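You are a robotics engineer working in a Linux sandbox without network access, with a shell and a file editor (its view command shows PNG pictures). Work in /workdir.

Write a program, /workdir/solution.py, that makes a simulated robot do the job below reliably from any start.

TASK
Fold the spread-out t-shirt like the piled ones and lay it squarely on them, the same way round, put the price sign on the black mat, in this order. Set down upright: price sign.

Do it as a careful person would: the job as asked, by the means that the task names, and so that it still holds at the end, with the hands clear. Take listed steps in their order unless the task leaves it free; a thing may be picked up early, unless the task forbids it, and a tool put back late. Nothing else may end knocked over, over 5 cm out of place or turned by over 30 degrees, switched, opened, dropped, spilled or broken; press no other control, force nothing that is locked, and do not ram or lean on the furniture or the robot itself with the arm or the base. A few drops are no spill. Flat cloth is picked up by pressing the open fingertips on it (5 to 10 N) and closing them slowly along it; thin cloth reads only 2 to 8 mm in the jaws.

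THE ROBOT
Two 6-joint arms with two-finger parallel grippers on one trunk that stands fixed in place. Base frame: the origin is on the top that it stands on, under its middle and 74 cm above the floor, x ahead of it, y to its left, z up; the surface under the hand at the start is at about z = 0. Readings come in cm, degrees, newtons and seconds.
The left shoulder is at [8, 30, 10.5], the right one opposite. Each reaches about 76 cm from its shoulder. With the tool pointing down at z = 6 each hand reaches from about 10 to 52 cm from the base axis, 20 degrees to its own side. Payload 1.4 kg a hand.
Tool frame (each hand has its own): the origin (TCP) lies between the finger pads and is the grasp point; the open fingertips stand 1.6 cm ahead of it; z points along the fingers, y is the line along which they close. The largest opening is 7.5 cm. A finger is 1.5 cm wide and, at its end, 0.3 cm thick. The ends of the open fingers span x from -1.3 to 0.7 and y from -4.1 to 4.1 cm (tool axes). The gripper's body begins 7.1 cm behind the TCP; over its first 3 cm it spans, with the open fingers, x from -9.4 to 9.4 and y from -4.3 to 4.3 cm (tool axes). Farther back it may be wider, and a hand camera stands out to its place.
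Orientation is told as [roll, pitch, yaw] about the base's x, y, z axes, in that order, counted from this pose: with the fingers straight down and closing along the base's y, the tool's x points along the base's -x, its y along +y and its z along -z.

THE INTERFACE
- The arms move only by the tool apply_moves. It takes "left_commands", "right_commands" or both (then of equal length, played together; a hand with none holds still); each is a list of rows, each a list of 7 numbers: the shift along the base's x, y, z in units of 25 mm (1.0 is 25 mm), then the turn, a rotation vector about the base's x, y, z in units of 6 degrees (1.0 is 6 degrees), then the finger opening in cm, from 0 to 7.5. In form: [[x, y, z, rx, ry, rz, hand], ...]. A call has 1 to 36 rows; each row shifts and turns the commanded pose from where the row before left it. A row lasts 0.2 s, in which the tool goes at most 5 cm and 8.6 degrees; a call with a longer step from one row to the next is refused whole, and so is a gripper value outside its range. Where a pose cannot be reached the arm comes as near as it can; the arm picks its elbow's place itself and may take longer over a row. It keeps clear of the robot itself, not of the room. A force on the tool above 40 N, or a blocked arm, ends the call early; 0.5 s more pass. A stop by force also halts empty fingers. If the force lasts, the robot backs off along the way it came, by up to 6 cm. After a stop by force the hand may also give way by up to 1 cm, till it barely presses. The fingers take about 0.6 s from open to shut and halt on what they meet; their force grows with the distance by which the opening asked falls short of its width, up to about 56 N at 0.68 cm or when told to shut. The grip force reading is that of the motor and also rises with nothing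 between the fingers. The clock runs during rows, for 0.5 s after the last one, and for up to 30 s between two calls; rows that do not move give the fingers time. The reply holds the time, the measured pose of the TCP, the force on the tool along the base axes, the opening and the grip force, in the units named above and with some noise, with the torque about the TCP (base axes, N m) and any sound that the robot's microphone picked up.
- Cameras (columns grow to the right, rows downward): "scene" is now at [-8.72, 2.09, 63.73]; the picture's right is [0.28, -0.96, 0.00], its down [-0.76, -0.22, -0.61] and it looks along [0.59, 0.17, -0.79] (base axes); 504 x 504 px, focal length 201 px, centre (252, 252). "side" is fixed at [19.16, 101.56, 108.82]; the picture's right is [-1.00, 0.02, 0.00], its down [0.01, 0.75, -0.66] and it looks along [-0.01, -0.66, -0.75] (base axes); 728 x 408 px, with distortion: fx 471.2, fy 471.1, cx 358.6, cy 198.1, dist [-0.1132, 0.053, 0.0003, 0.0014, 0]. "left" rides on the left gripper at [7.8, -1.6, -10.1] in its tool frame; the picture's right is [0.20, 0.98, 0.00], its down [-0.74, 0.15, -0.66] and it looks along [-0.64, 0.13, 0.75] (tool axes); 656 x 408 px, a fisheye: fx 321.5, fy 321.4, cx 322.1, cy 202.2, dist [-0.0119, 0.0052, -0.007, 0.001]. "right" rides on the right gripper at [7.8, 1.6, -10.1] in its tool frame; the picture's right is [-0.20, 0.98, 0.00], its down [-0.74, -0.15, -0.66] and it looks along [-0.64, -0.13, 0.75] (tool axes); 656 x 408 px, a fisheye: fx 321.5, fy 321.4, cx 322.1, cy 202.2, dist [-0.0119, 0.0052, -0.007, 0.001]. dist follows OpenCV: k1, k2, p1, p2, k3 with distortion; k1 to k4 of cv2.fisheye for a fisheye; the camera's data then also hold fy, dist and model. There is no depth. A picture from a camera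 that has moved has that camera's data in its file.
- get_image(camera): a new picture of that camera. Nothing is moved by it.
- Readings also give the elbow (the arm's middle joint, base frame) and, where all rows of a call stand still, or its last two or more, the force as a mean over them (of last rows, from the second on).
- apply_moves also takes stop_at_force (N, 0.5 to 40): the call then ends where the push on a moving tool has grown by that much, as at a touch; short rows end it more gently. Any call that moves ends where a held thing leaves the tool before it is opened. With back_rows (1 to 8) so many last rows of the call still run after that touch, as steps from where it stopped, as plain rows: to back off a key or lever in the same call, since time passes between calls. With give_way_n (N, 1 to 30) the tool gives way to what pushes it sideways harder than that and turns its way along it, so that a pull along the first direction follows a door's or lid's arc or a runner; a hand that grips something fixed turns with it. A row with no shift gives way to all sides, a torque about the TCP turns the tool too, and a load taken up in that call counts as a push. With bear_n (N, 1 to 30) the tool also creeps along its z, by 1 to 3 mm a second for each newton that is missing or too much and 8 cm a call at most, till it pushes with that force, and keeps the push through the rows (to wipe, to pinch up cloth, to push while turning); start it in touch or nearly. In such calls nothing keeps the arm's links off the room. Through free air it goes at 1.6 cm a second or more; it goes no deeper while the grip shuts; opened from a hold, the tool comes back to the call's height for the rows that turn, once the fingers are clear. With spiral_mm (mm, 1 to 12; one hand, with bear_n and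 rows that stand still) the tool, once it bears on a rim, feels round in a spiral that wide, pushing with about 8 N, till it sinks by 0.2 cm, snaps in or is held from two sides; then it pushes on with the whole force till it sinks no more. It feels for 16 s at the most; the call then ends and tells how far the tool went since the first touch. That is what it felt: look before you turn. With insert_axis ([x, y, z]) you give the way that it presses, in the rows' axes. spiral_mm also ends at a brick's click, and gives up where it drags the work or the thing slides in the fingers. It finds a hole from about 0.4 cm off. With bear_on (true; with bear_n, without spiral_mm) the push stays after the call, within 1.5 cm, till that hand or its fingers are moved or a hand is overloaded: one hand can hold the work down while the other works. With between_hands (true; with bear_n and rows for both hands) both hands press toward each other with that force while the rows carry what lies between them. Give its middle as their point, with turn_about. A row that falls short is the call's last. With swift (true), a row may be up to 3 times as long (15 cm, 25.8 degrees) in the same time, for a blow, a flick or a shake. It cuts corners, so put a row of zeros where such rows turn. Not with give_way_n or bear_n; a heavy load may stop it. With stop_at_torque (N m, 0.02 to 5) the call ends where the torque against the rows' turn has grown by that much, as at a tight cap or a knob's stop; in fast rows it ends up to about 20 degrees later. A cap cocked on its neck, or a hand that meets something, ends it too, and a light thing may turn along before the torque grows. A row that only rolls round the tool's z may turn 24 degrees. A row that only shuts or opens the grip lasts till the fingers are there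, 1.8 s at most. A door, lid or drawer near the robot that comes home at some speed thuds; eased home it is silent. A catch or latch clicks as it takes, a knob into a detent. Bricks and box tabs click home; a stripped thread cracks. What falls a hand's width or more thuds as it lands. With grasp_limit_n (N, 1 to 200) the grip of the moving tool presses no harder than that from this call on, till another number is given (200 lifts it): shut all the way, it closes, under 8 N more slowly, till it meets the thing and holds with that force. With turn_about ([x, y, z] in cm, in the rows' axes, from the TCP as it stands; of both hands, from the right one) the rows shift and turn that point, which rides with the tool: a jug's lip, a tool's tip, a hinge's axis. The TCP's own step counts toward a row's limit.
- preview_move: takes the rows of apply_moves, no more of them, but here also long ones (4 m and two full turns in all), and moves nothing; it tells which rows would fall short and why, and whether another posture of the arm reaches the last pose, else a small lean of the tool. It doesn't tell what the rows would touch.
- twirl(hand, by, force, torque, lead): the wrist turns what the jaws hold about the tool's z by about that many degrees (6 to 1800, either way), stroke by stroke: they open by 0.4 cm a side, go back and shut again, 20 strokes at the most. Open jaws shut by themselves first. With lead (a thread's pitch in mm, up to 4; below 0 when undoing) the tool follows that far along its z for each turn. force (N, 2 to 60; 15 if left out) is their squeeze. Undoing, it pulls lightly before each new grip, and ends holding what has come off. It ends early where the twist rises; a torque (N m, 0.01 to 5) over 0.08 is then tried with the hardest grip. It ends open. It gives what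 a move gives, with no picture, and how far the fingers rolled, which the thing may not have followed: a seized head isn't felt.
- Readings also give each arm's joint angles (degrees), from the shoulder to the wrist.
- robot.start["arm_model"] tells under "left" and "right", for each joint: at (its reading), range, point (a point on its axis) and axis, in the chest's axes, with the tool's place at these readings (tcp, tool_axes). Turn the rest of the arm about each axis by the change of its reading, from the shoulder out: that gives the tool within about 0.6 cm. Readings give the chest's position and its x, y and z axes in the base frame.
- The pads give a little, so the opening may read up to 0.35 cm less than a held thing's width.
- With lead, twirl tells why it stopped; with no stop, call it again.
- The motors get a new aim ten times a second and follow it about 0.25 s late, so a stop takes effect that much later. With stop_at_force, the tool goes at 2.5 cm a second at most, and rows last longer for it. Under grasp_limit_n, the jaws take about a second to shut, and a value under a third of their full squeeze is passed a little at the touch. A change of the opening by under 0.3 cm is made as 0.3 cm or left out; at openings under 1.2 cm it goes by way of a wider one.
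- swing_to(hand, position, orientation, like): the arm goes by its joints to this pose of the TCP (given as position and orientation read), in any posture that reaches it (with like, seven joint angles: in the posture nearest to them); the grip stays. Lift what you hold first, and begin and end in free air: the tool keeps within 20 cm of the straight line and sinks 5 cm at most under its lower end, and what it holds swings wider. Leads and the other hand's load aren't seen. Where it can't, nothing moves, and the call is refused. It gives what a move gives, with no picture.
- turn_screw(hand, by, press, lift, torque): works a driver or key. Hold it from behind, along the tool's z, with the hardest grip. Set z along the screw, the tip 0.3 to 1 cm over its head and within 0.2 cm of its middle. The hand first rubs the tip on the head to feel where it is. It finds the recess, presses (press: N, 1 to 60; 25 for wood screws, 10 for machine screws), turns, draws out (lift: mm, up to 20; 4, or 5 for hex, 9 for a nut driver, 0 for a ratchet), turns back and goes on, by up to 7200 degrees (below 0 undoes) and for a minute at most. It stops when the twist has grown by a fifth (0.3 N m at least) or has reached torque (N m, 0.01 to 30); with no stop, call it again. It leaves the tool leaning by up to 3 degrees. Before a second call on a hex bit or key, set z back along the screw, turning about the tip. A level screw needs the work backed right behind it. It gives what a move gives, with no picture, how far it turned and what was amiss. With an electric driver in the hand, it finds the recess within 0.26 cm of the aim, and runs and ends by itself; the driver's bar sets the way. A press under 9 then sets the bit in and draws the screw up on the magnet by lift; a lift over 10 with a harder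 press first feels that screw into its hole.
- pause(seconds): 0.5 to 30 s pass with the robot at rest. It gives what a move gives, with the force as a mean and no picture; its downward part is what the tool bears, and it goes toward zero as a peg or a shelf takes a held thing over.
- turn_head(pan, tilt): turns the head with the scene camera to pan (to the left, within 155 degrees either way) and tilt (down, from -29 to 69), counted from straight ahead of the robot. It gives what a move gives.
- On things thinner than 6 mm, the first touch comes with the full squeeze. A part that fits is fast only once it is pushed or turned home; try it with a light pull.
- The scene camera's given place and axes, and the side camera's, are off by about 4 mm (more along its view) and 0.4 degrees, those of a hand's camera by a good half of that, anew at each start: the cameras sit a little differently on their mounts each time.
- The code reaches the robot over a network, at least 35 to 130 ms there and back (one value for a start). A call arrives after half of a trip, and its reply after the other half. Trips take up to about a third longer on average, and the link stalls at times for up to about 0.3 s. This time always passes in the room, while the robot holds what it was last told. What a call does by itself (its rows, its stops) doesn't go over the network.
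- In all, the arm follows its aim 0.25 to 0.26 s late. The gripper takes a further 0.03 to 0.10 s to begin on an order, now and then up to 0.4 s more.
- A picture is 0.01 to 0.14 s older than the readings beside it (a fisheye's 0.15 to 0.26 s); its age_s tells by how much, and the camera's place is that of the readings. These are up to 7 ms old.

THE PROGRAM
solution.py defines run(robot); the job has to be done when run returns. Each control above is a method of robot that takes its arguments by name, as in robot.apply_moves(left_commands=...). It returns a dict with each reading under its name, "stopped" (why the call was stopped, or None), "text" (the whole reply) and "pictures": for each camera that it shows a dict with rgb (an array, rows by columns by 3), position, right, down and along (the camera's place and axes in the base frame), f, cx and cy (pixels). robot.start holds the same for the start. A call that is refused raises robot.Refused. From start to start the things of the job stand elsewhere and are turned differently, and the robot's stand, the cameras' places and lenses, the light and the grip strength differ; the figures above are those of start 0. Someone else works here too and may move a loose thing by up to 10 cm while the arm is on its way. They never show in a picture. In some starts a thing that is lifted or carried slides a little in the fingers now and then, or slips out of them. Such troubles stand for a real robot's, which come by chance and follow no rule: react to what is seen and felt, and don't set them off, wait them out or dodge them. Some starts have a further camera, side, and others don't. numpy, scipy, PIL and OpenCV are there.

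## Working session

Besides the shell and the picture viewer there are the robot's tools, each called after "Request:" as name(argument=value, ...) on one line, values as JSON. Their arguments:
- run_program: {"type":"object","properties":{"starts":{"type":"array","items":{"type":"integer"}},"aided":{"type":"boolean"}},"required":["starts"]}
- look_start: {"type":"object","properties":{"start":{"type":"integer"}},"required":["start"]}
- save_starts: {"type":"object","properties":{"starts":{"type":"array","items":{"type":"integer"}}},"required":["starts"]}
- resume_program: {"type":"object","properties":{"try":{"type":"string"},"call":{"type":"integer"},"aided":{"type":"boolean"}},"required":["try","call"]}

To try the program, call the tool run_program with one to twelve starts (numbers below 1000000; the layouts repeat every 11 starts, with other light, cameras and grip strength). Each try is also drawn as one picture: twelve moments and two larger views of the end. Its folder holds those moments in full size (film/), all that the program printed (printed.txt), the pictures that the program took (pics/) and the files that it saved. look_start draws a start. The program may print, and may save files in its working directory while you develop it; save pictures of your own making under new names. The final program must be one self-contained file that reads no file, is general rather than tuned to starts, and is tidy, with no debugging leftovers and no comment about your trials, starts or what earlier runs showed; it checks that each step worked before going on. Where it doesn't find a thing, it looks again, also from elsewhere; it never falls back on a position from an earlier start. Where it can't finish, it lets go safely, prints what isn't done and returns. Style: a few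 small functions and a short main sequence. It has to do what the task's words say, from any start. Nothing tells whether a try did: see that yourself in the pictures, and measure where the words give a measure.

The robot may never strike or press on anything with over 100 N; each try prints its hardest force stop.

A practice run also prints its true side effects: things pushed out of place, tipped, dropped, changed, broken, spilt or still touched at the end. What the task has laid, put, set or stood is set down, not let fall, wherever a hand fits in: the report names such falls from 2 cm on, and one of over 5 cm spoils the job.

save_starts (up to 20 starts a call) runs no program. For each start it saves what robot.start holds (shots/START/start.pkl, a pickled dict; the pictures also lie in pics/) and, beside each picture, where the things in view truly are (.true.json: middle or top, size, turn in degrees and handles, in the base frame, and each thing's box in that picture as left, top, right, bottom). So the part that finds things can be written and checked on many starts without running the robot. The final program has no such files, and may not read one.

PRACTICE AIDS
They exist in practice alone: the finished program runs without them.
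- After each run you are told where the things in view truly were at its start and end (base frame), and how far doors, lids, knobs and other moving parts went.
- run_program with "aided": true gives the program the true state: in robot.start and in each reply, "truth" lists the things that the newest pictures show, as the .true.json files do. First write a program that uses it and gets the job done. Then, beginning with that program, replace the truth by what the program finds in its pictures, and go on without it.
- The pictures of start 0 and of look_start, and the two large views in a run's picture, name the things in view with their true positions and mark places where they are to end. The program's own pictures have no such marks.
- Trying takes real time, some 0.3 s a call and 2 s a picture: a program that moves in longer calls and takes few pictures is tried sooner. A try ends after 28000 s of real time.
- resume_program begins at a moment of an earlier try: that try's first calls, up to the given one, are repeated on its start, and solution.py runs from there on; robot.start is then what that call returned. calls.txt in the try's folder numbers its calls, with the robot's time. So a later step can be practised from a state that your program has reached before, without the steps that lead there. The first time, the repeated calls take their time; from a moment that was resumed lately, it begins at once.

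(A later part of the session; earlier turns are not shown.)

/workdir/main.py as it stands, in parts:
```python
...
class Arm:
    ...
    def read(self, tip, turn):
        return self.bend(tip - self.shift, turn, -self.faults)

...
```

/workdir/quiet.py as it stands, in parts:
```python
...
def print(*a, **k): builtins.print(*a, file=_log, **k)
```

View /workdir/runs/033_start0/film.png

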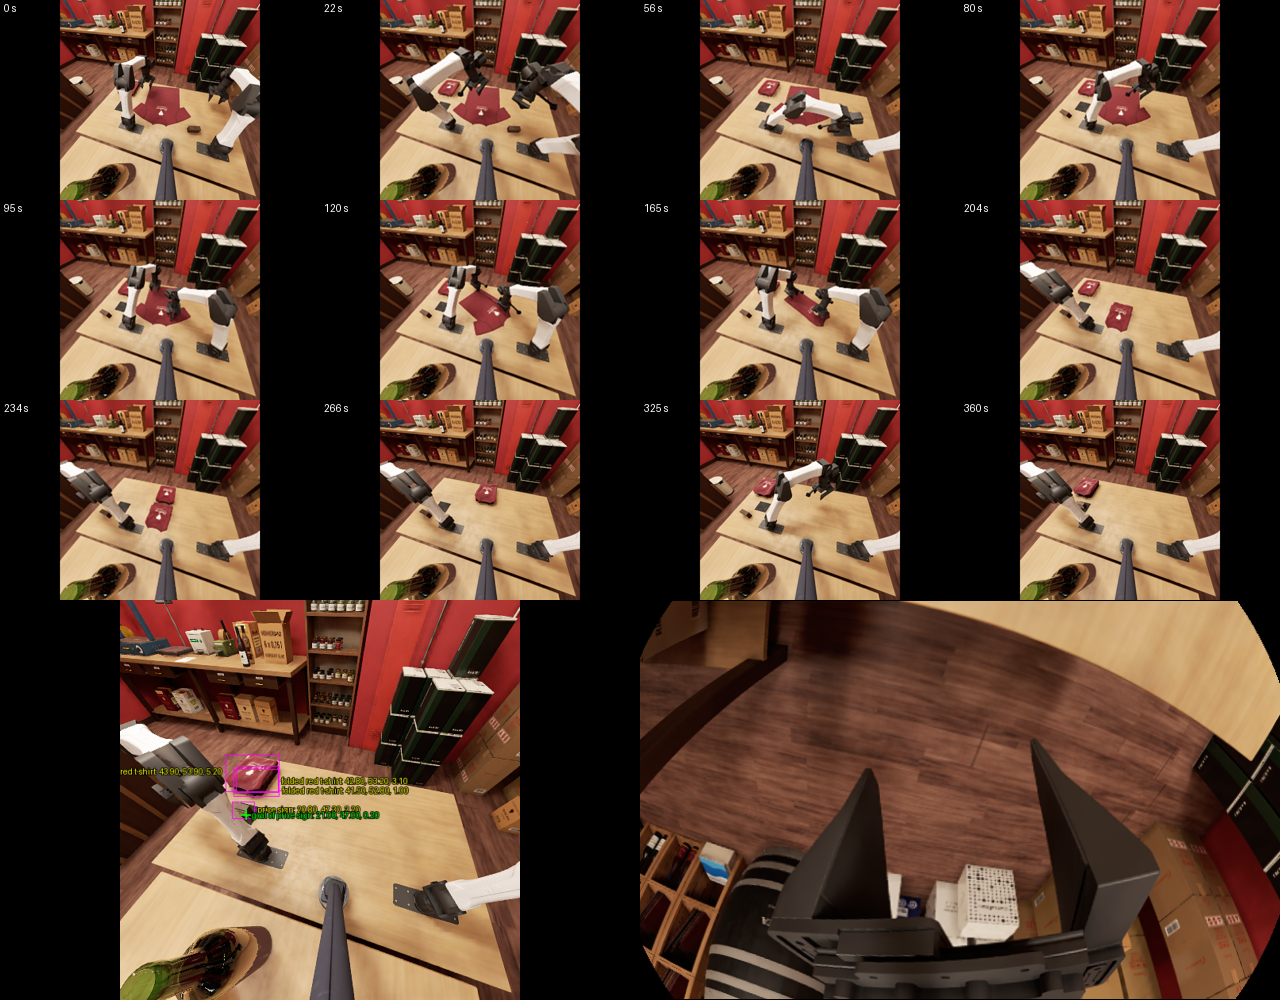

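```bash
cd /workdir && for s in 0 2 3 4 5 6; do echo "== $s"; head -1 runs/033_start$s/log.txt | grep -o "'up.*"; grep -E "push|T folded" runs/033_start$s/log.txt | cut -c1-130 | awk '/push/{p=1} p' | head -70; done | sed 's/<return_pile/ R/; s/<fetch_pile/ F/' | cut -c1-100
```

```text
== 0
'up': 0, 'pp': None, 'fb': 1}
#108 213s push F |l [43.2 66.4  3. ] k-0 t19 F[-8 -7 -4] g7.48
#109 214s push F |l [44.  67.2  1.3] k-1 t19 F[-8 -7 -2] g7.48
#110 216s touch<push F |l [44.2 67.4  0.3] k-1 t20 F[3 1 2] g7.48
#111 217s push F |l [44.4 67.2  0.3] k-2 t20 F[8 9 5] g7.48
#112 218s push F |l [43.9 64.2  0.3] k-3 t18 F[ 8 11  4] g7.45
#113 219s push F |l [43.9 59.6  0.3] k-4 t9 F[4 8 2] g7.48
#114 220s push F |l [44.  54.5  0.1] k-2 t6 F[6 9 8] g7.48
#115 221s push F |l [44.5 51.4  0.1] k-2 t6 F[5 9 5] g7.48
#116 222s push F |l [44.8 47.5  0.1] k-2 t6 F[6 8 3] g7.48
#117 223s push F |l [44.9 43.6  0.1] k-2 t6 F[5 7 4] g7.48
#118 224s push F |l [45.  39.9  0. ] k-2 t5 F[6 7 6] g7.48
#119 225s push F |l [45.3 35.9 -0. ] k-2 t5 F[4 6 6] g7.48
#120 226s push F |l [45.5 32.5  0. ] k-2 t5 F[6 5 7] g7.48
#121 227s push F |l [45.4 26.6  0.2] k-2 t2 F[2 0 1] g7.48
#122 228s push F |l [45.5 25.  -0.1] k-1 t2 F[-6  2  0] g7.48
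#123 229s push F |l [46.  21.1 -0.1] k-1 t2 F[-7  3  1] g7.48
#124 231s push F |l [46.3 24.3 13.5] k-6 t6 F[-1  0 -2] g7.48
#139 272s push R |r [46.2 -3.8  3.1] k0 t24 F[-1  0  2] g7.51
#140 273s push R |r [46.9 -3.2  0.9] k-1 t25 F[0 0 3] g7.51
#141 274s touch<push R |r [47.2 -3.   0.8] k-1 t25 F[ 6  4 10] g7.51
#142 275s push R |r [47.  -2.9  0.8] k-1 t25 F[ 2 -4  9] g7.48
#143 276s push R |r [46.3 -0.4  0.9] k-2 t22 F[ -6 -11   4] g7.48
#144 278s push R |r [46.4  5.6  1. ] k-2 t24 F[-8 -9  1] g7.51
#145 278s push R |r [46.3  7.1  1. ] k-2 t25 F[ -8 -13   5] g7.51
#146 280s push R |r [46.1 12.   1.1] k-1 t33 F[ -8 -10   4] g7.51
#147 281s push R |r [45.2 10.8 12.4] k-5 t40 F[-1 -1 -2] g7.51
#152 294s push R |l [47.  11.1  3.2] k0 t1 F[-4  1  0] g7.51
#153 295s push R |l [47.9 10.9  1.7] k1 t1 F[-1  0  2] g7.51
#154 297s touch<push R |l [48.1 10.8  0.7] k1 t1 F[0 0 3] g7.51
#155 298s push R |l [47.8 11.4  0. ] k2 t3 F[ 6 -7  5] g7.51
#156 299s push R |l [47.9 14.6  0.1] k2 t5 F[ 7 -7  4] g7.48
#157 300s push R |l [48.7 18.7  0. ] k2 t5 F[ 7 -7  6] g7.48
#158 301s push R |l [48.9 23.2  0. ] k2 t6 F[ 7 -6  7] g7.51
#159 302s push R |l [48.5 27.5  0. ] k2 t6 F[ 8 -5  5] g7.51
#160 303s push R |l [48.  30.8  0. ] k3 t6 F[ 8 -6  8] g7.48
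#161 304s push R |l [46.8 35.4  0. ] k3 t6 F[ 7 -5  5] g7.48
#162 305s push R |l [45.6 38.8  0. ] k3 t5 F[ 6 -3  1] g7.48
#163 306s push R |l [44.4 43.  -0. ] k2 t4 F[ 4 -1  0] g7.51
#164 308s push R |l [43.6 40.7 12.8] k4 t4 F[-1  0 -2] g7.51
    T folded [42.8, 53.2, 3.1] 87.0 0
    T folded [41.5, 52.8, 1.0] 89.0 0
== 2
'up': 0, 'pp': 3, 'fb': 1}
#110 225s push F |l [42.5 64.9  2.9] k-1 t16 F[-4 -3 -1] g7.49
#111 226s push F |l [43.1 65.5  1.3] k-1 t16 F[3 2 2] g7.49
#112 228s touch<push F |l [43.2 65.6  0.6] k-1 t17 F[7 8 7] g7.49
#113 229s push F |l [43.3 65.4  0.5] k-1 t16 F[7 9 6] g7.49
#114 230s push F |l [43.3 62.8  0.6] k-2 t15 F[ 6 11  4] g7.49
#115 231s push F |l [43.3 58.6  0.5] k-3 t10 F[ 4 11  3] g7.49
#116 232s push F |l [43.3 52.2  0.5] k-3 t8 F[ 4 10  6] g7.49
#117 234s push F |l [43.2 49.8  0.5] k-3 t7 F[ 4 10  5] g7.49
#118 235s push F |l [43.5 45.9  0.5] k-3 t7 F[5 8 5] g7.49
#119 236s push F |l [43.7 42.2  0.4] k-3 t7 F[5 8 5] g7.49
#120 237s push F |l [44.  38.7  0.4] k-3 t7 F[5 7 6] g7.49
#121 238s push F |l [44.2 34.1  0.3] k-3 t5 F[2 5 2] g7.49
#122 239s push F |l [44.1 31.6  0.3] k-2 t5 F[4 7 5] g7.49
#123 240s push F |l [44.2 25.9  0.2] k-2 t2 F[-6  3  1] g7.49
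#124 241s push F |l [44.6 24.6  0.2] k-1 t3 F[-7  4  4] g7.49
#125 242s push F |l [45.5 20.5  0.2] k-1 t4 F[-7  4  2] g7.49
#126 244s push F |l [46.1 22.4 13.1] k-4 t4 F[ 0  0 -2] g7.49
#141 286s push R |r [45.4 -4.1  2.6] k0 t24 F[1 1 2] g7.49
#142 287s push R |r [46.4 -3.5  1.3] k-1 t25 F[0 0 2] g7.49
#143 288s touch<push R |r [46.5 -3.4  0.8] k-1 t25 F[4 1 6] g7.49
#144 289s push R |r [46.5 -3.2  0.8] k-1 t25 F[-5 -9  3] g7.49
#145 290s push R |r [46.2 -1.2  0.9] k-2 t22 F[ -6 -12   6] g7.49
#146 291s push R |r [46.4  5.3  1.1] k-3 t25 F[ -8 -11   4] g7.49
#147 292s push R |r [46.3  5.5  1.1] k-4 t24 F[ 5 -7 12] g7.49
#148 294s push R |r [46.4  9.1  1.4] k-5 t30 F[2 4 1] g7.49 STOP stopped in row 4 (right hand): the 
#149 295s push R |r [46.3  3.8 12.7] k-7 t31 F[ 0 -1 -3] g7.49
#154 308s push R |l [45.   6.9  2.4] k-1 t1 F[-8  4 -3] g7.46
#155 309s push R |l [45.7  6.1  1.4] k-0 t0 F[-9  7 -3] g7.46
#156 311s touch<push R |l [46.5  5.6  1.1] k1 t2 F[0 0 3] g7.46
#157 312s push R |l [46.   6.1  0.2] k1 t1 F[-3  1  0] g7.46 STOP stopped in row 2 (left hand): the 
#158 314s push R |l [46.5  1.8 13.2] k13 t15 F[ 2 -1  0] g7.46
#163 327s push R |l [45.4  6.   3.4] k-0 t0 F[-4  2  0] g7.46
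#164 328s push R |l [45.9  5.8  1.5] k1 t1 F[-1 -1  2] g7.46
#165 329s touch<push R |l [46.1  5.6  0.4] k1 t1 F[0 0 3] g7.46
#166 330s push R |l [46.1  5.9  0.2] k2 t4 F[ 6 -9  7] g7.46
#167 332s push R |l [46.6  8.3  0.3] k3 t7 F[  5 -10   8] g7.46
#168 333s push R |l [48.5 14.1  0.3] k2 t7 F[ 7 -8  6] g7.46
#169 334s push R |l [49.3 17.6  0.3] k2 t8 F[ 6 -8  2] g7.46
#170 335s push R |l [49.4 22.1  0.3] k2 t7 F[ 5 -7  5] g7.46
#171 336s push R |l [49.  26.1  0.3] k3 t7 F[ 8 -7  6] g7.46
#172 337s push R |l [47.8 30.2  0.4] k3 t7 F[ 7 -7  7] g7.46
#173 338s push R |l [46.5 33.6  0.4] k4 t7 F[ 6 -4  5] g7.46
#174 340s push R |l [44.7 37.6  0.4] k4 t6 F[ 5 -5  4] g7.46
#175 341s push R |l [43.  41.5  0.4] k3 t5 F[ 7 -5  7] g7.46
#176 342s push R |l [42.2 39.7 13.4] k2 t2 F[ 1  0 -2] g7.46
    T folded [41.6, 52.3, 1.0] 89.0 0
    T folded [43.4, 52.3, 3.1] 89.0 0
== 3
'up': 0.3, 'pp': None, 'fb': 0}
#91 175s push F |l [41.9 65.   2.9] k-1 t12 F[-3 -3 -2] g7.47
#92 176s push F |l [42.3 65.5  1.2] k-0 t11 F[-6 -5 -2] g7.47
#93 178s touch<push F |l [42.6 65.8  0.9] k-1 t12 F[7 7 8] g7.47
#94 179s push F |l [42.6 65.7  1. ] k-1 t12 F[ 6 10  6] g7.47
#95 180s push F |l [42.6 65.3  0.9] k-1 t11 F[ 7 12  7] g7.47
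#96 181s push F |l [42.7 61.9  0.9] k-3 t9 F[4 9 6] g7.47
#97 182s push F |l [43.  57.3  0.8] k-3 t8 F[4 9 6] g7.47
#98 183s push F |l [43.4 53.5  0.7] k-3 t8 F[4 8 3] g7.47
#99 184s push F |l [44.  49.3  0.6] k-3 t7 F[5 9 6] g7.47
#100 185s push F |l [44.5 44.7  0.5] k-3 t6 F[5 8 6] g7.47
#101 186s push F |l [45.  40.7  0.5] k-3 t5 F[5 7 6] g7.47
#102 187s push F |l [45.6 36.5  0.4] k-2 t5 F[6 6 5] g7.47
#103 188s push F |l [45.9 31.1  0.4] k-2 t2 F[2 2 2] g7.47
#104 189s push F |l [46.  27.2  0.3] k-2 t2 F[-5  1  2] g7.47
#105 190s push F |l [46.2 23.6  0.2] k-1 t2 F[-8  2  0] g7.47
#106 191s push F |l [46.5 19.8  0.3] k-1 t2 F[-8  3 -1] g7.47
#107 192s push F |l [47.  23.1 12.7] k-4 t4 F[ 1 -1 -2] g7.47
#122 234s push R |r [46.6 -5.2  2.9] k0 t24 F[0 0 2] g7.50
#123 235s push R |r [47.3 -4.3  0.8] k-1 t25 F[0 0 2] g7.50
#124 236s touch<push R |r [47.6 -4.1  0.4] k-2 t25 F[2 0 7] g7.50
#125 237s push R |r [47.6 -4.   0.4] k-2 t25 F[-8 -8  3] g7.50
#126 238s push R |r [47.4 -2.8  0.4] k-2 t23 F[-7 -9  2] g7.50
#127 239s push R |r [48.1  0.4  0.4] k-1 t23 F[-8 -8  2] g7.50
#128 240s push R |r [48.   2.1  0.5] k-3 t23 F[ -7 -12   6] g7.50
#129 241s push R |r [47.8  6.2  0.8] k-6 t26 F[ -9 -10   4] g7.50
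#130 242s push R |r [47.5  9.8  0.9] k-3 t34 F[ -9 -11   7] g7.50
#131 243s push R |r [46.5  7.9 12.2] k-5 t40 F[3 2 0] g7.50
#136 256s push R |l [45.4  6.2  2.8] k-1 t1 F[-10   6  -3] g7.50
#137 257s push R |l [46.4  5.5  2. ] k1 t1 F[-3  2  2] g7.50
#138 259s touch<push R |l [46.6  5.4  0.9] k1 t1 F[0 0 3] g7.50
#139 260s push R |l [46.5  5.6  0.4] k1 t1 F[-2  2  0] g7.50 STOP stopped in row 2 (left hand): the 
#140 261s push R |l [46.8  1.8 13.6] k15 t18 F[2 0 0] g7.50
#145 274s push R |l [45.6  5.9  3.1] k-0 t1 F[-8  5 -2] g7.50
#146 275s push R |l [46.4  5.8  1.7] k1 t1 F[ 0 -2  2] g7.50
#147 276s touch<push R |l [46.6  5.7  0.5] k1 t1 F[ 1 -2  2] g7.50
#148 278s push R |l [46.6  5.9  0.5] k2 t4 F[ 3 -6  4] g7.50
#149 278s push R |l [46.7  7.5  0.5] k2 t4 F[ 7 -8  5] g7.50
#150 280s push R |l [47.8 10.9  0.4] k1 t5 F[ 6 -9  5] g7.50
#151 281s push R |l [48.8 15.   0.4] k1 t5 F[ 6 -7  4] g7.50
#152 282s push R |l [48.9 18.7  0.4] k1 t6 F[ 7 -7  5] g7.50
#153 283s push R |l [48.5 22.8  0.4] k1 t5 F[ 7 -6  4] g7.50
#154 284s push R |l [47.9 26.8  0.3] k2 t6 F[ 8 -8  5] g7.50
#155 286s push R |l [47.1 30.8  0.4] k2 t6 F[ 8 -6  9] g7.50
#156 287s push R |l [45.9 35.1  0.4] k2 t5 F[ 7 -5  6] g7.50
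#157 288s push R |l [44.4 39.   0.4] k2 t5 F[ 6 -5  5] g7.50
#158 290s push R |l [43.8 37.2 13.2] k2 t2 F[ 0  1 -1] g7.50
    T folded [42.8, 49.1, 3.1] 89.0 0
    T folded [42.0, 49.1, 1.0] 89.0 0
== 4
'up': 0, 'pp': None, 'fb': 1}
#108 268s push F |l [42.4 65.6  2.5] k-0 t17 F[-7 -7 -2] g7.49
#109 269s push F |l [43.2 66.5  1.5] k-1 t19 F[-6 -6  0] g7.49
#110 271s touch<push F |l [43.7 66.9  1.1] k-2 t20 F[1 1 3] g7.49
#111 272s push F |l [43.6 66.5  0.7] k-2 t19 F[9 9 5] g7.49
#112 273s push F |l [43.1 64.1  0.7] k-3 t17 F[ 7 11  3] g7.49
#113 274s push F |l [42.9 59.7  0.7] k-5 t11 F[ 5 11  3] g7.49
#114 275s push F |l [43.3 53.6  0.5] k-4 t9 F[ 6 10  5] g7.49
#115 276s push F |l [43.4 50.1  0.5] k-4 t7 F[6 9 5] g7.49
#116 277s push F |l [43.8 46.8  0.5] k-4 t7 F[5 8 7] g7.49
#117 278s push F |l [44.3 43.   0.4] k-3 t7 F[5 8 5] g7.49
#118 279s push F |l [44.8 38.8  0.4] k-3 t7 F[6 6 7] g7.49
#119 280s push F |l [45.1 35.1  0.4] k-3 t6 F[6 7 6] g7.49
#120 281s push F |l [45.3 29.2  0.5] k-3 t3 F[0 0 2] g7.49
#121 282s push F |l [45.4 28.2  0.2] k-1 t2 F[-7  2  0] g7.49
#122 283s push F |l [46.5 23.8  0.2] k-1 t2 F[-8  2  0] g7.49
#123 284s push F |l [46.9 19.7  0.3] k-1 t2 F[-7  2  1] g7.49
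#124 286s push F |l [47.3 22.9 12.7] k-7 t7 F[ 0  0 -2] g7.49
#139 338s push R |r [48.2 -5.3  1.1] k2 t23 F[7 4 0] g7.49
#140 339s push R |r [49.9 -4.2  2.6] k-2 t25 F[-7 -4 -1] g7.49
#141 341s touch<push R |r [49.9 -4.2  2.1] k-2 t25 F[-1  0  2] g7.49
#142 342s push R |r [48.9 -2.3  1.8] k-1 t25 F[2 1 2] g7.49
#143 343s push R |r [48.6 -0.6  1.4] k-1 t25 F[-6 -4  0] g7.49
#144 344s push R |r [50.5  2.3  2.3] k-2 t26 F[-8 -7  0] g7.49
#145 345s push R |r [49.1  5.3  2.2] k-3 t25 F[-9 -8  0] g7.49
#146 346s push R |r [48.5  8.2  2.8] k-4 t27 F[ -9 -10   1] g7.49
#147 347s push R |r [48.  12.3  2.9] k-3 t34 F[-7 -7  2] g7.49
#148 349s push R |r [47.5  9.9 12.6] k-5 t38 F[ 0  0 -3] g7.49
#153 362s push R |l [49.1  5.2  3.5] k8 t10 F[-3  1  0] g7.45
#154 363s push R |l [49.5  5.2  1. ] k8 t9 F[-6  3 -1] g7.45
#155 364s touch<push R |l [49.5  5.2  0.9] k8 t9 F[ 4 -4  8] g7.45
#156 365s push R |l [49.6  5.4  0.8] k7 t9 F[ 7 -9  8] g7.45
#157 366s push R |l [49.7  6.4  0.8] k6 t12 F[  6 -11   6] g7.45
#158 368s push R |l [50.1 12.1  0.7] k5 t12 F[  7 -10  10] g7.45
#159 369s push R |l [49.1 17.1  0.7] k6 t12 F[  8 -10  11] g7.45
#160 370s push R |l [48.3 20.4  0.7] k6 t12 F[ 8 -9  6] g7.45
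#161 371s push R |l [47.4 24.2  0.6] k6 t12 F[ 8 -9  8] g7.45
#162 372s push R |l [46.8 27.5  0.6] k7 t12 F[ 7 -9  4] g7.45
#163 373s push R |l [46.1 31.   0.7] k7 t12 F[  7 -11   9] g7.45
#164 374s push R |l [45.4 34.8  0.7] k7 t12 F[ 7 -9  4] g7.45
#165 375s push R |l [44.3 39.2  0.6] k6 t11 F[ 5 -6  3] g7.45
#166 376s push R |l [42.7 43.4  0.5] k5 t7 F[-2 -8  8] g7.45
#167 378s push R |l [41.4 42.  12.3] k4 t4 F[ 0  0 -2] g7.45
    T folded [39.8, 56.5, 3.1] 91.0 0
    T folded [38.9, 53.6, 1.0] 89.0 0
#172 391s push R |l [41.  40.9  2.7] k-1 t1 F[ 0 -1  2] g7.45
#173 392s push R |l [42. 41.  1.] k1 t1 F[-1  0  2] g7.45
#174 393s touch<push R |l [42.2 41.   0.1] k1 t1 F[0 0 5] g7.45
#175 394s push R |l [42.1 41.3  0.2] k2 t3 F[ 7 -5  8] g7.45
#176 395s push R |l [41.6 43.2  0.4] k3 t7 F[ 6 -8 10] g7.45
#177 396s push R |l [41.1 44.1  0.4] k4 t8 F[  6 -10  12] g7.41 STOP None time_s: 396.4 left_positio
#178 397s push R |l [41.3 43.9  0.4] k-5 t6 F[-8 -7 14] g7.37
#179 399s push R |l [42.9 41.8 11.8] k1 t7 F[-1  0 -2] g7.45
    T folded [39.9, 56.9, 3.1] 90.0 0
    T folded [38.9, 54.2, 1.0] 87.0 0
#184 406s push R |l [44.1 36.   3.5] k-1 t1 F[ 0 -1  2] g7.45
#185 407s push R |l [45.  36.2  0.9] k-0 t0 F[ 0 -1  2] g7.45
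#186 409s touch<push R |l [45.2 36.2  0.1] k0 t0 F[ 0 -1  4] g7.45
#187 410s push R |l [45.2 36.4  0.2] k1 t3 F[ 7 -3  8] g7.45
#188 411s push R |l [44.8 38.1  0.3] k2 t9 F[ 9 -8  9] g7.45
#189 412s push R |l [44.  41.2  0.5] k4 t10 F[ 8 -6 16] g7.45
#190 414s push R |l [41.8 42.  13. ] k3 t3 F[-2  1 -2] g7.45
    T folded [39.9, 56.9, 3.1] 90.0 0
    T folded [38.9, 54.2, 1.0] 87.0 0
== 5
'up': 0.5, 'pp': None, 'fb': 1}
#91 198s push F |l [42.5 66.4  3.4] k-1 t20 F[-4 -2  0] g7.47
#92 199s push F |l [42.7 66.8  1.3] k-1 t19 F[1 0 2] g7.47 STOP stopped in row 2 (left hand): the fo
#93 200s touch<push F |l [42.6 66.7  1.3] k-1 t19 F[7 7 6] g7.47
#94 201s push F |l [42.9 65.7  1.6] k-1 t16 F[-8 -8 -2] g7.47
#95 202s push F |l [42.8 64.3  1.2] k-1 t14 F[ 7 10  4] g7.47
#96 203s push F |l [43.2 60.6  1.2] k-2 t7 F[ 7 11  6] g7.47
#97 205s push F |l [42.8 53.6  1. ] k-1 t4 F[5 8 4] g7.50
#98 206s push F |l [43.  51.5  0.9] k-1 t4 F[6 9 5] g7.47
#99 207s push F |l [43.5 47.4  0.9] k-1 t3 F[5 6 2] g7.47
#100 208s push F |l [43.9 44.   0.8] k-1 t3 F[6 6 2] g7.47
#101 209s push F |l [44.2 40.   0.8] k-1 t3 F[7 7 5] g7.47
#102 210s push F |l [44.8 36.5  0.7] k-1 t3 F[6 4 3] g7.47
#103 211s push F |l [45.4 32.1  0.7] k-1 t2 F[3 1 1] g7.50
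#104 212s push F |l [45.6 29.2  0.7] k-1 t1 F[-2  2  0] g7.50
#105 213s push F |l [46.3 25.   1.1] k-1 t1 F[-8  1  0] g7.47
#106 214s push F |l [46.8 21.7  1.3] k-1 t1 F[-8  2  0] g7.47
#107 215s push F |l [47.3 17.9  1.2] k-1 t1 F[-8  2  0] g7.50
#108 217s push F |l [47.9 21.4 13. ] k-7 t7 F[-1  0 -2] g7.47
#123 259s push R |r [44.8 -6.9  2.6] k0 t24 F[0 0 2] g7.50
#124 260s push R |r [45.6 -6.3  0.6] k-0 t24 F[-8 -4  2] g7.50
#125 262s touch<push R |r [45.6 -6.3  0.6] k-0 t24 F[-3 -3  6] g7.50
#126 263s push R |r [45.8 -5.7  0.5] k0 t23 F[-8 -8  4] g7.50
#127 264s push R |r [46.2 -3.2  0.6] k-0 t21 F[ -8 -11   6] g7.50
#128 265s push R |r [48.1  3.   0.9] k-3 t25 F[-9 -8  2] g7.50
#129 266s push R |r [47.9  4.   0.9] k-4 t25 F[-2 -7  6] g7.50
#130 267s push R |r [46.9  9.8  1.3] k-8 t29 F[-2 -5  3] g7.50
#131 268s push R |r [46.4 12.1  1.5] k-4 t35 F[-5 -8  1] g7.50
#132 270s push R |r [45.3  9.6 13. ] k-6 t42 F[-1  1 -1] g7.50
#137 283s push R |l [46.6  8.9  2.9] k1 t1 F[-6  2 -1] g7.50
#138 284s push R |l [47.4  9.   1.1] k-0 t1 F[-11   5  -2] g7.50
#139 285s touch<push R |l [47.9  8.6  0.7] k1 t1 F[ 2 -2  5] g7.50
#140 286s push R |l [47.9  8.9  0.9] k3 t4 F[ 7 -8  6] g7.50
#141 288s push R |l [47.7 12.1  0.9] k3 t6 F[ 7 -9  6] g7.50
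#142 289s push R |l [48.5 16.2  0.9] k2 t7 F[ 7 -8  5] g7.50
#143 290s push R |l [49.  20.5  0.8] k2 t7 F[ 8 -8  6] g7.50
#144 291s push R |l [48.9 24.7  0.9] k3 t7 F[ 7 -5  6] g7.50
#145 292s push R |l [48.2 28.2  0.9] k3 t7 F[ 8 -7  6] g7.50
#146 293s push R |l [47.1 31.9  0.9] k3 t7 F[ 8 -5 10] g7.47
#147 294s push R |l [45.9 35.5  0.9] k4 t6 F[ 7 -6  6] g7.50
#148 295s push R |l [44.5 39.   0.9] k4 t6 F[ 7 -5  7] g7.47
#149 296s push R |l [43.3 42.4  0.9] k4 t6 F[ 7 -6  9] g7.47
#150 298s push R |l [42.2 41.  12.9] k3 t3 F[ 0  1 -1] g7.50
    T folded [42.1, 53.0, 3.1] 84.0 0
    T folded [40.5, 51.9, 1.0] 88.0 0
== 6
'up': 0, 'pp': 3, 'fb': 1}
#91 177s push F |l [43.7 67.2  2.7] k-1 t20 F[-9 -8 -3] g7.48
#92 178s push F |l [44.1 67.8  1.9] k-1 t20 F[-7 -7 -1] g7.48
#93 179s touch<push F |l [44.4 68.1  0.9] k-2 t21 F[1 0 1] g7.48
#94 180s push F |l [44.5 67.8  0.9] k-2 t21 F[1 2 3] g7.48
#95 181s push F |l [44.3 66.3  1. ] k-4 t21 F[ 5 11  6] g7.48
#96 183s push F |l [44.2 60.7  0.9] k-5 t13 F[ 4 11  3] g7.46
#97 184s push F |l [44.3 54.7  0.7] k-4 t9 F[ 5  9 10] g7.48
#98 185s push F |l [44.4 51.1  0.6] k-4 t8 F[4 9 8] g7.48
#99 186s push F |l [44.7 47.6  0.5] k-3 t7 F[6 8 5] g7.46
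#100 187s push F |l [45.1 43.5  0.4] k-3 t6 F[6 8 6] g7.48
#101 188s push F |l [45.6 39.8  0.4] k-3 t6 F[5 7 6] g7.48
#102 189s push F |l [46.1 35.4  0.3] k-3 t5 F[5 6 4] g7.48
#103 190s push F |l [46.3 31.7  0.3] k-3 t5 F[5 4 3] g7.48
#104 191s push F |l [46.2 26.6  0.2] k-2 t3 F[-6  1  1] g7.48
#105 192s push F |l [46.9 24.9  0.2] k-1 t3 F[-7  4  3] g7.48
#106 193s push F |l [47.8 20.8  0.2] k-2 t4 F[-5  7  6] g7.48
#107 195s push F |l [48.1 22.4 12.8] k-5 t5 F[ 1  0 -2] g7.48
#122 242s push R |r [47.7 -4.2  3.1] k0 t24 F[-1  0  1] g7.50
#123 242s push R |r [48.7 -3.7  1. ] k-1 t25 F[-1  1  2] g7.50
#124 244s touch<push R |r [48.8 -3.6  0.5] k-1 t25 F[1 0 6] g7.50
#125 245s push R |r [48.6 -3.4  0.5] k-1 t25 F[-1 -5  8] g7.50
#126 246s push R |r [48.3 -0.9  0.6] k-2 t22 F[ -8 -10   5] g7.50
#127 247s push R |r [48.7  4.4  0.8] k-2 t23 F[-7 -8  3] g7.49
#128 248s push R |r [48.5  5.8  0.9] k-4 t24 F[ 5 -6 13] g7.49
#129 249s push R |r [48.5  9.   1.2] k-5 t28 F[0 2 0] g7.50 STOP stopped in row 3 (right hand): the 
#130 251s push R |r [48.8  4.2 13. ] k-9 t32 F[ 1  0 -2] g7.50
#135 264s push R |l [48.6  6.2  2.6] k4 t4 F[-7  4 -2] g7.49
#136 265s push R |l [49.   6.1  1.3] k4 t4 F[-9  5  0] g7.49
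#137 266s touch<push R |l [49.6  5.8  0.8] k5 t5 F[ 0 -1  3] g7.49
#138 267s push R |l [49.6  6.1  0.5] k4 t5 F[ 8 -9  7] g7.48
#139 268s push R |l [49.7  8.5  0.5] k4 t8 F[  6 -10   6] g7.48
#140 270s push R |l [50.3 13.8  0.4] k3 t7 F[ 6 -8  6] g7.48
#141 270s push R |l [50.7 18.2  0.4] k3 t7 F[ 7 -7  5] g7.49
#142 272s push R |l [50.6 21.6  0.3] k3 t6 F[ 6 -5  2] g7.48
#143 272s push R |l [50.1 25.3  0.3] k3 t6 F[ 9 -5  6] g7.48
#144 274s push R |l [49.4 28.8  0.3] k3 t6 F[ 8 -5  5] g7.48
#145 274s push R |l [48.3 32.5  0.4] k3 t6 F[ 8 -6  6] g7.48
#146 276s push R |l [47.2 36.   0.4] k3 t6 F[ 8 -7  6] g7.48
#147 276s push R |l [45.9 39.6  0.4] k3 t5 F[ 7 -4  3] g7.48
#148 278s push R |l [44.7 43.3  0.4] k3 t4 F[ 4 -3  2] g7.48
#149 279s push R |l [44.2 41.5 13.5] k3 t3 F[-1 -1 -2] g7.49
    T folded [41.2, 54.8, 3.1] 88.0 0
    T folded [40.2, 53.6, 1.0] 89.0 0
```

```bash
cd /workdir && grep -n -A12 "^#6[5-9] " runs/033_start7/log.txt | cut -c1-330 | head -40; cat runs/033_start7/calls.txt | sed -n 66,76p | cut -c1-400
```

```text
72:#67 pic scene
73-    T shirt [[32.1, -14.1, 0.1], [51.8, 21.3, 0.3], [32.9, 30.2, 0.8], [15.1, -5.8, 0.8]] 2.6 own [[48.9, 23.4, 0.2], [38.7, 27.2, 0.2], [28.0, -6.9, 0.5], [26.0, -0.7, 0.1]] neck [23.7, -11.6, 0.2]
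74-    T price  [2.7, -16.4, 3.0] 53.0 0
75-    T folded [44.2, 52.2, 3.1] 91.0 0
76-    T folded [43.1, 52.9, 1.0] 89.0 0
77-  SEEN the shirt <[32.2  7.3] a=62.2 42.8x18.6>
78:#68 145s slide<bring |l [38.7 21.4  1.4] k1 t1 F[0 2 2] g5.98 |r [25.3 -5.7  1.5] k1 t25 F[ 0 -1  2] g6.03
79:#69 146s touch<slide<bring |l [39.6 21.3  0.6] k-1 t1 F[1 0 4] g5.98 |r [25.7 -5.2  1.2] k-0 t25 F[-1 -2  6] g6.02
80-#70 148s slide<bring |l [45.1  9.4  0.4] k-0 t1 F[-10   5   3] g5.99 |r [14.2 10.9  1.4] k-2 t27 F[-1 -5  4] g6.04
81-#71 150s slide<bring |l [45.4  9.4  8.1] k-3 t9 F[ 8 -2  5] g5.98 |r [14.5 11.4  8.1] k-2 t27 F[ 1  1 -2] g6.03
82-#72 151s rest<look<look |l [45.   9.6 13.6] k-6 t15 F[ 2 -1  1] g5.98 |r [14.5 11.4 13. ] k-2 t27 F[ 0  0 -2] g6.03 STOP None time_s: 150.7 left_position: [44.85, 9.34, 14.91] left_orientation: [-6.0, -13.3, 1.1] left_wrist_force: [2.3, -1.3, 1.4] left_wrist_torque: [0.05, -0.04, -0.01] left_opening: 5.98 left_grasp_force: 0
83-#75 pic scene
84-    T shirt [[51.4, -0.9, 0.7], [50.4, 19.9, 0.5], [10.5, 20.4, 1.6], [7.7, 4.4, 0.4]] 2.4 own [[52.1, 2.5, 0.2], [50.6, 13.3, 0.2], [15.6, 8.6, 0.5], [19.5, 12.9, 0.1]] neck [9.0, 9.8, 0.2]
85-    T price  [2.7, -16.4, 3.0] 53.0 0
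86-    T folded [44.2, 52.2, 3.1] 91.0 0
87-  SEEN the shirt <[14. 11.] a=-70.0 20.3x12.3>
88-#76 154s slide<bring |l [45.   9.7 13.5] k-6 t15 F[0 0 0] g5.98 |r [14.4 11.  12.9] k-2 t26 F[1 1 0] g6.03 STOP stopped in row 2 (left hand): the arm was blocked (arm near the other arm); the commanded pose is now the measured one time_s: 154.0 left_position: [44.88, 9.39, 14.9] left_orientation: [-5.9, -13.3, 1.1] left_wrist
89-#77 155s touch<slide<bring |l [44.9  9.7 12. ] k-6 t14 F[ 7 -3  3] g5.98 |r [14.4 10.8 11.9] k-2 t26 F[1 3 3] g6.03
90-#78 157s slide<bring |l [41.8  7.6 11.1] k-4 t12 F[-3  2 -4] g5.98 |r [13.2 12.8 11.6] k-2 t26 F[0 6 3] g6.03 STOP stopped in row 4 (right hand): the arm was blocked; the commanded pose is now the measured one time_s: 156.7 left_position: [41.79, 7.29, 12.51] left_orientation: [-3.7, -10.2, -7.9] left_wrist_force: [-3.1, 2.1,
91-#79 158s slide<bring |l [41.6  7.7  9. ] k-4 t11 F[ 3 -3  2] g5.98 |r [13.  12.   8.8] k-2 t24 F[0 5 1] g6.03
66 137.8 s pause
67 137.9 s get_image
68 144.8 s apply_moves
69 146.2 s apply_moves
70 148.4 s apply_moves
71 149.7 s apply_moves
72 150.7 s apply_moves
73 151.8 s turn_head
74 152.9 s pause
75 153.1 s get_image
76 154.0 s apply_moves
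```

```bash
cd /workdir && ls runs/033_start7; grep -n "STOP" runs/033_start7/log.txt | cut -c1-600; python3 - <<'E'
import json,glob
print(open('runs/033_start7/calls.txt').read()[-600:])
E
grep -E "slide<bring|rest<look<bring" runs/033_start{0,1,2,3,4,5,6,8,9,10,11}/log.txt | awk 'NR%10>=8||NR%10==0' | cut -c1-150 | head -40
```

```text
calls.txt
film
film.png
log.txt
pics
printed.txt
solution.py
82:#72 151s rest<look<look |l [45.   9.6 13.6] k-6 t15 F[ 2 -1  1] g5.98 |r [14.5 11.4 13. ] k-2 t27 F[ 0  0 -2] g6.03 STOP None time_s: 150.7 left_position: [44.85, 9.34, 14.91] left_orientation: [-6.0, -13.3, 1.1] left_wrist_force: [2.3, -1.3, 1.4] left_wrist_torque: [0.05, -0.04, -0.01] left_opening: 5.98 left_grasp_force: 0
88:#76 154s slide<bring |l [45.   9.7 13.5] k-6 t15 F[0 0 0] g5.98 |r [14.4 11.  12.9] k-2 t26 F[1 1 0] g6.03 STOP stopped in row 2 (left hand): the arm was blocked (arm near the other arm); the commanded pose is now the measured one time_s: 154.0 left_position: [44.88, 9.39, 14.9] left_orientation: [-5.9, -13.3, 1.1] left_wrist_force: [0.5, 0.4, 0.5] left_wrist_torque: [0.02, 0.02, 0.01] left_opening: 5.98 left_grasp_force: 0.0 l
90:#78 157s slide<bring |l [41.8  7.6 11.1] k-4 t12 F[-3  2 -4] g5.98 |r [13.2 12.8 11.6] k-2 t26 F[0 6 3] g6.03 STOP stopped in row 4 (right hand): the arm was blocked; the commanded pose is now the measured one time_s: 156.7 left_position: [41.79, 7.29, 12.51] left_orientation: [-3.7, -10.2, -7.9] left_wrist_force: [-3.1, 2.1, -3.5] left_wrist_torque: [0.0, 0.07, -0.03] left_opening: 5.98 left_grasp_force: 0
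92:#80 158s rest<look<look |l [42.1  7.4  9.6] k-4 t12 F[-4  2 -4] g5.98 |r [13.1 12.5  9. ] k-2 t25 F[ 0  1 -1] g6.03 STOP None time_s: 158.3 left_position: [42.08, 7.15, 11.0] left_orientation: [-3.8, -10.4, -7.8] left_wrist_force: [-3.8, 1.7, -3.5] left_wrist_torque: [-0.05, -0.08, -0.04] left_opening: 5.98 left_grasp_force:
98:#84 162s let_go |l [41.9  7.4  9.6] k-4 t12 F[0 0 0] g7.47 |r [13.1 12.5  9. ] k-2 t25 F[0 0 0] g7.50 STOP stopped in row 4 (left hand): the arm was blocked (arm near the other arm); the commanded pose is now the measured one time_s: 162.1 left_position: [41.92, 7.16, 11.01] left_orientation: [-3.6, -10.2, -7.9] left_wrist_force: [-0.2, -0.2, -0.3] left_wrist_torque: [-0.01, 0.01, 0.01] left_opening: 7.47 left_grasp_force:
99:#85 163s rest |l [41.9  7.5  9.8] k-4 t12 F[ 1 -2  2] g7.47 |r [13.  12.4  9. ] k-2 t25 F[0 0 0] g7.50 STOP stopped in row 2 (left hand): the arm was blocked (arm near the other arm); the commanded pose is now the measured one time_s: 163.0 left_position: [41.88, 7.18, 11.18] left_orientation: [-3.6, -10.1, -7.9] left_wrist_force: [1.3, -1.7, 1.5] left_wrist_torque: [0.01, 0.04, -0.03] left_opening: 7.47 left_grasp_force: 0
ly_moves
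59 109.4 s apply_moves
60 124.0 s apply_moves
61 126.2 s apply_moves
62 129.5 s apply_moves
63 131.3 s apply_moves
64 135.6 s apply_moves
65 136.7 s turn_head
66 137.8 s pause
67 137.9 s get_image
68 144.8 s apply_moves
69 146.2 s apply_moves
70 148.4 s apply_moves
71 149.7 s apply_moves
72 150.7 s apply_moves
73 151.8 s turn_head
74 152.9 s pause
75 153.1 s get_image
76 154.0 s apply_moves
77 155.4 s apply_moves
78 156.7 s apply_moves
79 157.5 s apply_moves
80 158.3 s apply_moves
81 159.4 s turn_head
82 160.5 s pause
83 160.6 s get_image
84 162.1 s apply_moves
85 163.0 s apply_moves

runs/033_start0/log.txt:#88 168s slide<bring |l [45.3  9.4  7.5] k-2 t7 F[-2  1 -1] g6.00 |r [14.5 11.5  8.2] k-1 t27 F[ 0  0 -1] g6.00
runs/033_start1/log.txt:#38 50s slide<bring |l [39.  15.9  1.6] k-0 t1 F[-1  0  2] g6.01 |r [17.1 -9.8  1.5] k-1 t2 F[0 0 1] g6.01
runs/033_start1/log.txt:#39 52s touch<slide<bring |l [39.8 15.6  1.1] k-1 t1 F[0 0 4] g6.01 |r [17.7 -8.9  0.7] k1 t1 F[0 0 3] g6.01
runs/033_start2/log.txt:#58 99s touch<slide<bring |l [43.9 17.3  1.2] k-1 t2 F[-1 -1  2] g6.01 |r [18.6 -4.2  0.9] k1 t1 F[0 0 4] g6.01
runs/033_start2/log.txt:#59 101s slide<bring |l [29.4 24.   0.6] k-3 t3 F[ 5 -1  9] g6.01 |r [34.1 -9.7  0.7] k0 t1 F[-7 -3  3] g6.01
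runs/033_start2/log.txt:#60 102s slide<bring |l [29.7 24.   8.4] k-4 t4 F[ 1 -1 -3] g6.01 |r [34.5 -9.2  8. ] k0 t1 F[ 0  0 -1] g6.01
runs/033_start3/log.txt:#41 57s slide<bring |l [30.2 23.9  8.7] k-3 t3 F[ 0 -1 -3] g6.00 |r [35.  -9.4  8.2] k0 t2 F[ 1  1 -1] g6.00
runs/033_start3/log.txt:#68 127s slide<bring |l [38.5 21.8  1.3] k1 t1 F[0 0 1] g5.97 |r [25.6 -6.3  1.2] k1 t25 F[-1  0  2] g5.97
runs/033_start3/log.txt:#69 129s touch<slide<bring |l [39.4 21.7  0.6] k-1 t1 F[0 0 4] g5.97 |r [26.1 -5.7  0.9] k-0 t24 F[0 0 6] g5.94
runs/033_start4/log.txt:#86 213s touch<slide<bring |l [40.1 21.4  0.6] k-1 t1 F[1 1 5] g6.04 |r [26.1 -5.2  0.8] k-1 t24 F[-1  0  6] g6.01
runs/033_start4/log.txt:#87 216s slide<bring |l [45.6  9.5  0.6] k0 t2 F[-10   5   3] g5.97 |r [14.  10.7  1.1] k-1 t27 F[ 1 -6  4] g6.01
runs/033_start4/log.txt:#88 217s slide<bring |l [45.9  9.5  7.6] k-3 t9 F[0 1 0] g5.97 |r [14.3 11.1  8.2] k-1 t27 F[ 0  0 -2] g6.01
runs/033_start5/log.txt:#71 138s slide<bring |l [45.4  9.6  7.9] k-3 t8 F[ 6 -2  3] g6.03 |r [13.7 11.3  7.8] k-1 t27 F[ 1  0 -1] g6.00
runs/033_start6/log.txt:#38 52s slide<bring |l [46.9 15.5  2. ] k-0 t1 F[0 0 2] g6.01 |r [21.7 -6.2  1.7] k-1 t1 F[0 1 2] g6.01
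runs/033_start6/log.txt:#39 53s touch<slide<bring |l [47.7 15.3  0.9] k-1 t1 F[ 1 -1  2] g6.01 |r [22.2 -5.5  0.8] k1 t1 F[-1  1  3] g6.01
runs/033_start8/log.txt:#56 98s touch<slide<bring |l [41.7 20.1  1.2] k-1 t1 F[0 0 2] g5.98 |r [18.7 -4.   0.7] k1 t1 F[0 0 4] g5.98
runs/033_start8/log.txt:#57 100s slide<bring |l [29.  24.   0.2] k-2 t2 F[4 1 7] g5.98 |r [34.2 -9.5  0.5] k0 t1 F[-7 -2  3] g5.98
runs/033_start8/log.txt:#58 101s slide<bring |l [29.3 24.1  8.8] k-2 t2 F[-1  0 -3] g5.98 |r [34.3 -9.3  8.2] k1 t1 F[ 1 -1 -2] g5.98
runs/033_start9/log.txt:#41 57s slide<bring |l [30.  23.7  8.5] k-4 t4 F[ 0  1 -2] g6.00 |r [34.7 -9.7  8. ] k1 t2 F[1 0 0] g6.00
runs/033_start9/log.txt:#68 133s slide<bring |l [39.4 21.2  1.4] k-0 t0 F[2 0 2] g6.00 |r [26.5 -6.3  1.5] k0 t25 F[ 1 -1  2] g5.98
runs/033_start9/log.txt:#69 135s touch<slide<bring |l [39.7 21.1  0.6] k-1 t1 F[ 0 -1  3] g6.00 |r [26.6 -6.1  1.1] k-0 t24 F[1 0 5] g5.98
runs/033_start10/log.txt:#69 123s touch<slide<bring |l [39.1 22.4  0.6] k-1 t1 F[0 1 3] g5.99 |r [26.2 -4.9  0.9] k-0 t24 F[-1 -1  5] g6.01
runs/033_start10/log.txt:#70 125s slide<bring |l [45.5  9.7  0.5] k-0 t1 F[-8  4  3] g5.99 |r [14.2 10.7  1.1] k-1 t27 F[ 0 -6  4] g6.01
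runs/033_start10/log.txt:#71 126s slide<bring |l [45.5  9.9  7.2] k-2 t5 F[-1  0 -2] g5.99 |r [14.4 11.2  8.3] k-1 t28 F[ 0  1 -2] g6.01
runs/033_start11/log.txt:#88 175s slide<bring |l [45.7  9.4  7.7] k-3 t9 F[ 6 -2  3] g5.96 |r [14.1 10.8  8.2] k-1 t27 F[ 0  0 -1] g5.96
```

```bash
cd /workdir && cat fake.py | head -150; grep -E "pic|SEEN|Stopped" runs/033_start8/log.txt | tail -12 | cut -c1-120; ls runs/033_start8/pics | tail -8
```

```text
import numpy as np, json, glob
from kin import *
import kin
from tools import start
def selfclear(side,q):
    C=capsules(side,q); y=30 if side=='left' else -30
    obs=dict(base=(np.array([6,y,0.]),np.array([6,y,10.]),5.),upper=C['upper'],mastfoot=(np.array([0,0,0.]),np.array([0,0,6.]),5.5),mast=(np.array([0,0,8.]),np.array([-12,0,45.]),2.5))
    return min((round(segd(C[i][0],C[i][1],b[0],b[1])-C[i][2]-b[2],1),i,j) for i in ('body','cam','fing','hand','motor') for j,b in obs.items())
def lowest(side,q):
    P,A=fk(side,q); x,y,z=A.T
    pts=[P-z*7.1+a*x*9.4+b*y*4.3 for a in(-1,1) for b in(-1,1)]+[P-z*10+x*10+b*y*2 for b in (-1,1)]
    return min(p[2] for p in pts)
class Fake:
    class Refused(Exception): pass
    def __init__(s,i,verbose=True):
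        s.start=start(i); s.now=dict(s.start); s.t=0; s.thick=.3; s.verbose=verbose; s.worst=[]
        T={}
        for f in glob.glob(f'/workdir/shots/{i}/pics/*.true.json'):
            for t in json.load(open(f))['things']: T[t['name']+str(t.get('centre'))]=t
        s.start['truth']=list(T.values())
        s.P={k:np.array(s.start[k+'_position'],float) for k in('left','right')}; s.A={k:ori(*s.start[k+'_orientation']) for k in s.P}
        s.q={k:np.array(s.start[k+'_joint angles']) for k in s.P}
    def apply_moves(s,left_commands=None,right_commands=None,**o):
        cm={k:v for k,v in(('left',left_commands),('right',right_commands)) if v}
        n=len(next(iter(cm.values()))); assert n<=36 and all(len(v)==n for v in cm.values())
        err=(0,);cl=(99,);sc=(99,);lo=99
        for i in range(n):
            for k,v in cm.items():
                r=np.array(v[i]); assert np.linalg.norm(r[:3])<=2.001*(3 if o.get('swift') else 1) and np.linalg.norm(r[3:6])*6<=24.01 and 0<=r[6]<=7.5,r
                s.P[k]=s.P[k]+r[:3]*2.5; s.A[k]=Rot.from_rotvec(np.radians(r[3:6]*6)).as_matrix()@s.A[k]
                if r[:6].any():
                    s.q[k],e=ik(k,s.P[k],s.A[k],s.q[k]); err=max(err,(round(e,1),k,i)); sc=min(sc,selfclear(k,s.q[k])+(k,i)); lo=min(lo,lowest(k,s.q[k]))
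                s.now[k+'_opening']=max(r[6],s.thick); s.now[k+'_grasp_force']=50 if r[6]<.1 else 0
            cl=min(cl,clearance(s.q['left'],s.q['right'])+(i,))
        s.t+=n*.2+.6
        bad=err[0]>.25 or cl[0]<4 or sc[0]<3.5 or lo<1.5
        if s.verbose or bad: print('   ','!!!' if bad else 'ok ',n,'rows err',*err,'| arms',*cl,'| self',*sc,'| low %.1f'%lo)
        for k in s.P:
            s.now[k+'_position']=list(s.P[k]); s.now[k+'_orientation']=list(Rot.from_matrix(s.A[k]@kin.DOWN).as_euler('xyz',degrees=True)); s.now[k+'_joint angles']=list(s.q[k])
        s.now['time_s']=s.t; s.now['text']=''; s.now['stopped']=None
        return dict(s.now)
    def get_image(s,camera): return {'pictures':{camera:s.start['pictures'][camera]}}
    def turn_head(s,**k): return dict(s.now)
    def pause(s,**k): return dict(s.now)
    def preview_move(s,**k): return {'text':''}
  SEEN the pile <[47.2  8. ] a=-1.4 21.6x17.0>
#138 pic scene
  SEEN the pile <[47.8  7.5] a=-2.4 24.6x17.9>
#152 pic scene
  SEEN the pile <[48.  25.1] a=-5.6 24.0x19.5>
#169 pic scene
  SEEN the pile <[42.6 52.9] a=-0.8 23.6x20.1>
#173 pic scene
#177 pic scene
#181 pic scene
#185 pic scene
Stopped: the black mat is not to be seen. Not done: put the sign on the mat.
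202_scene.json
202_scene.png
206_scene.json
206_scene.png
210_scene.json
210_scene.png
214_scene.json
214_scene.png
```

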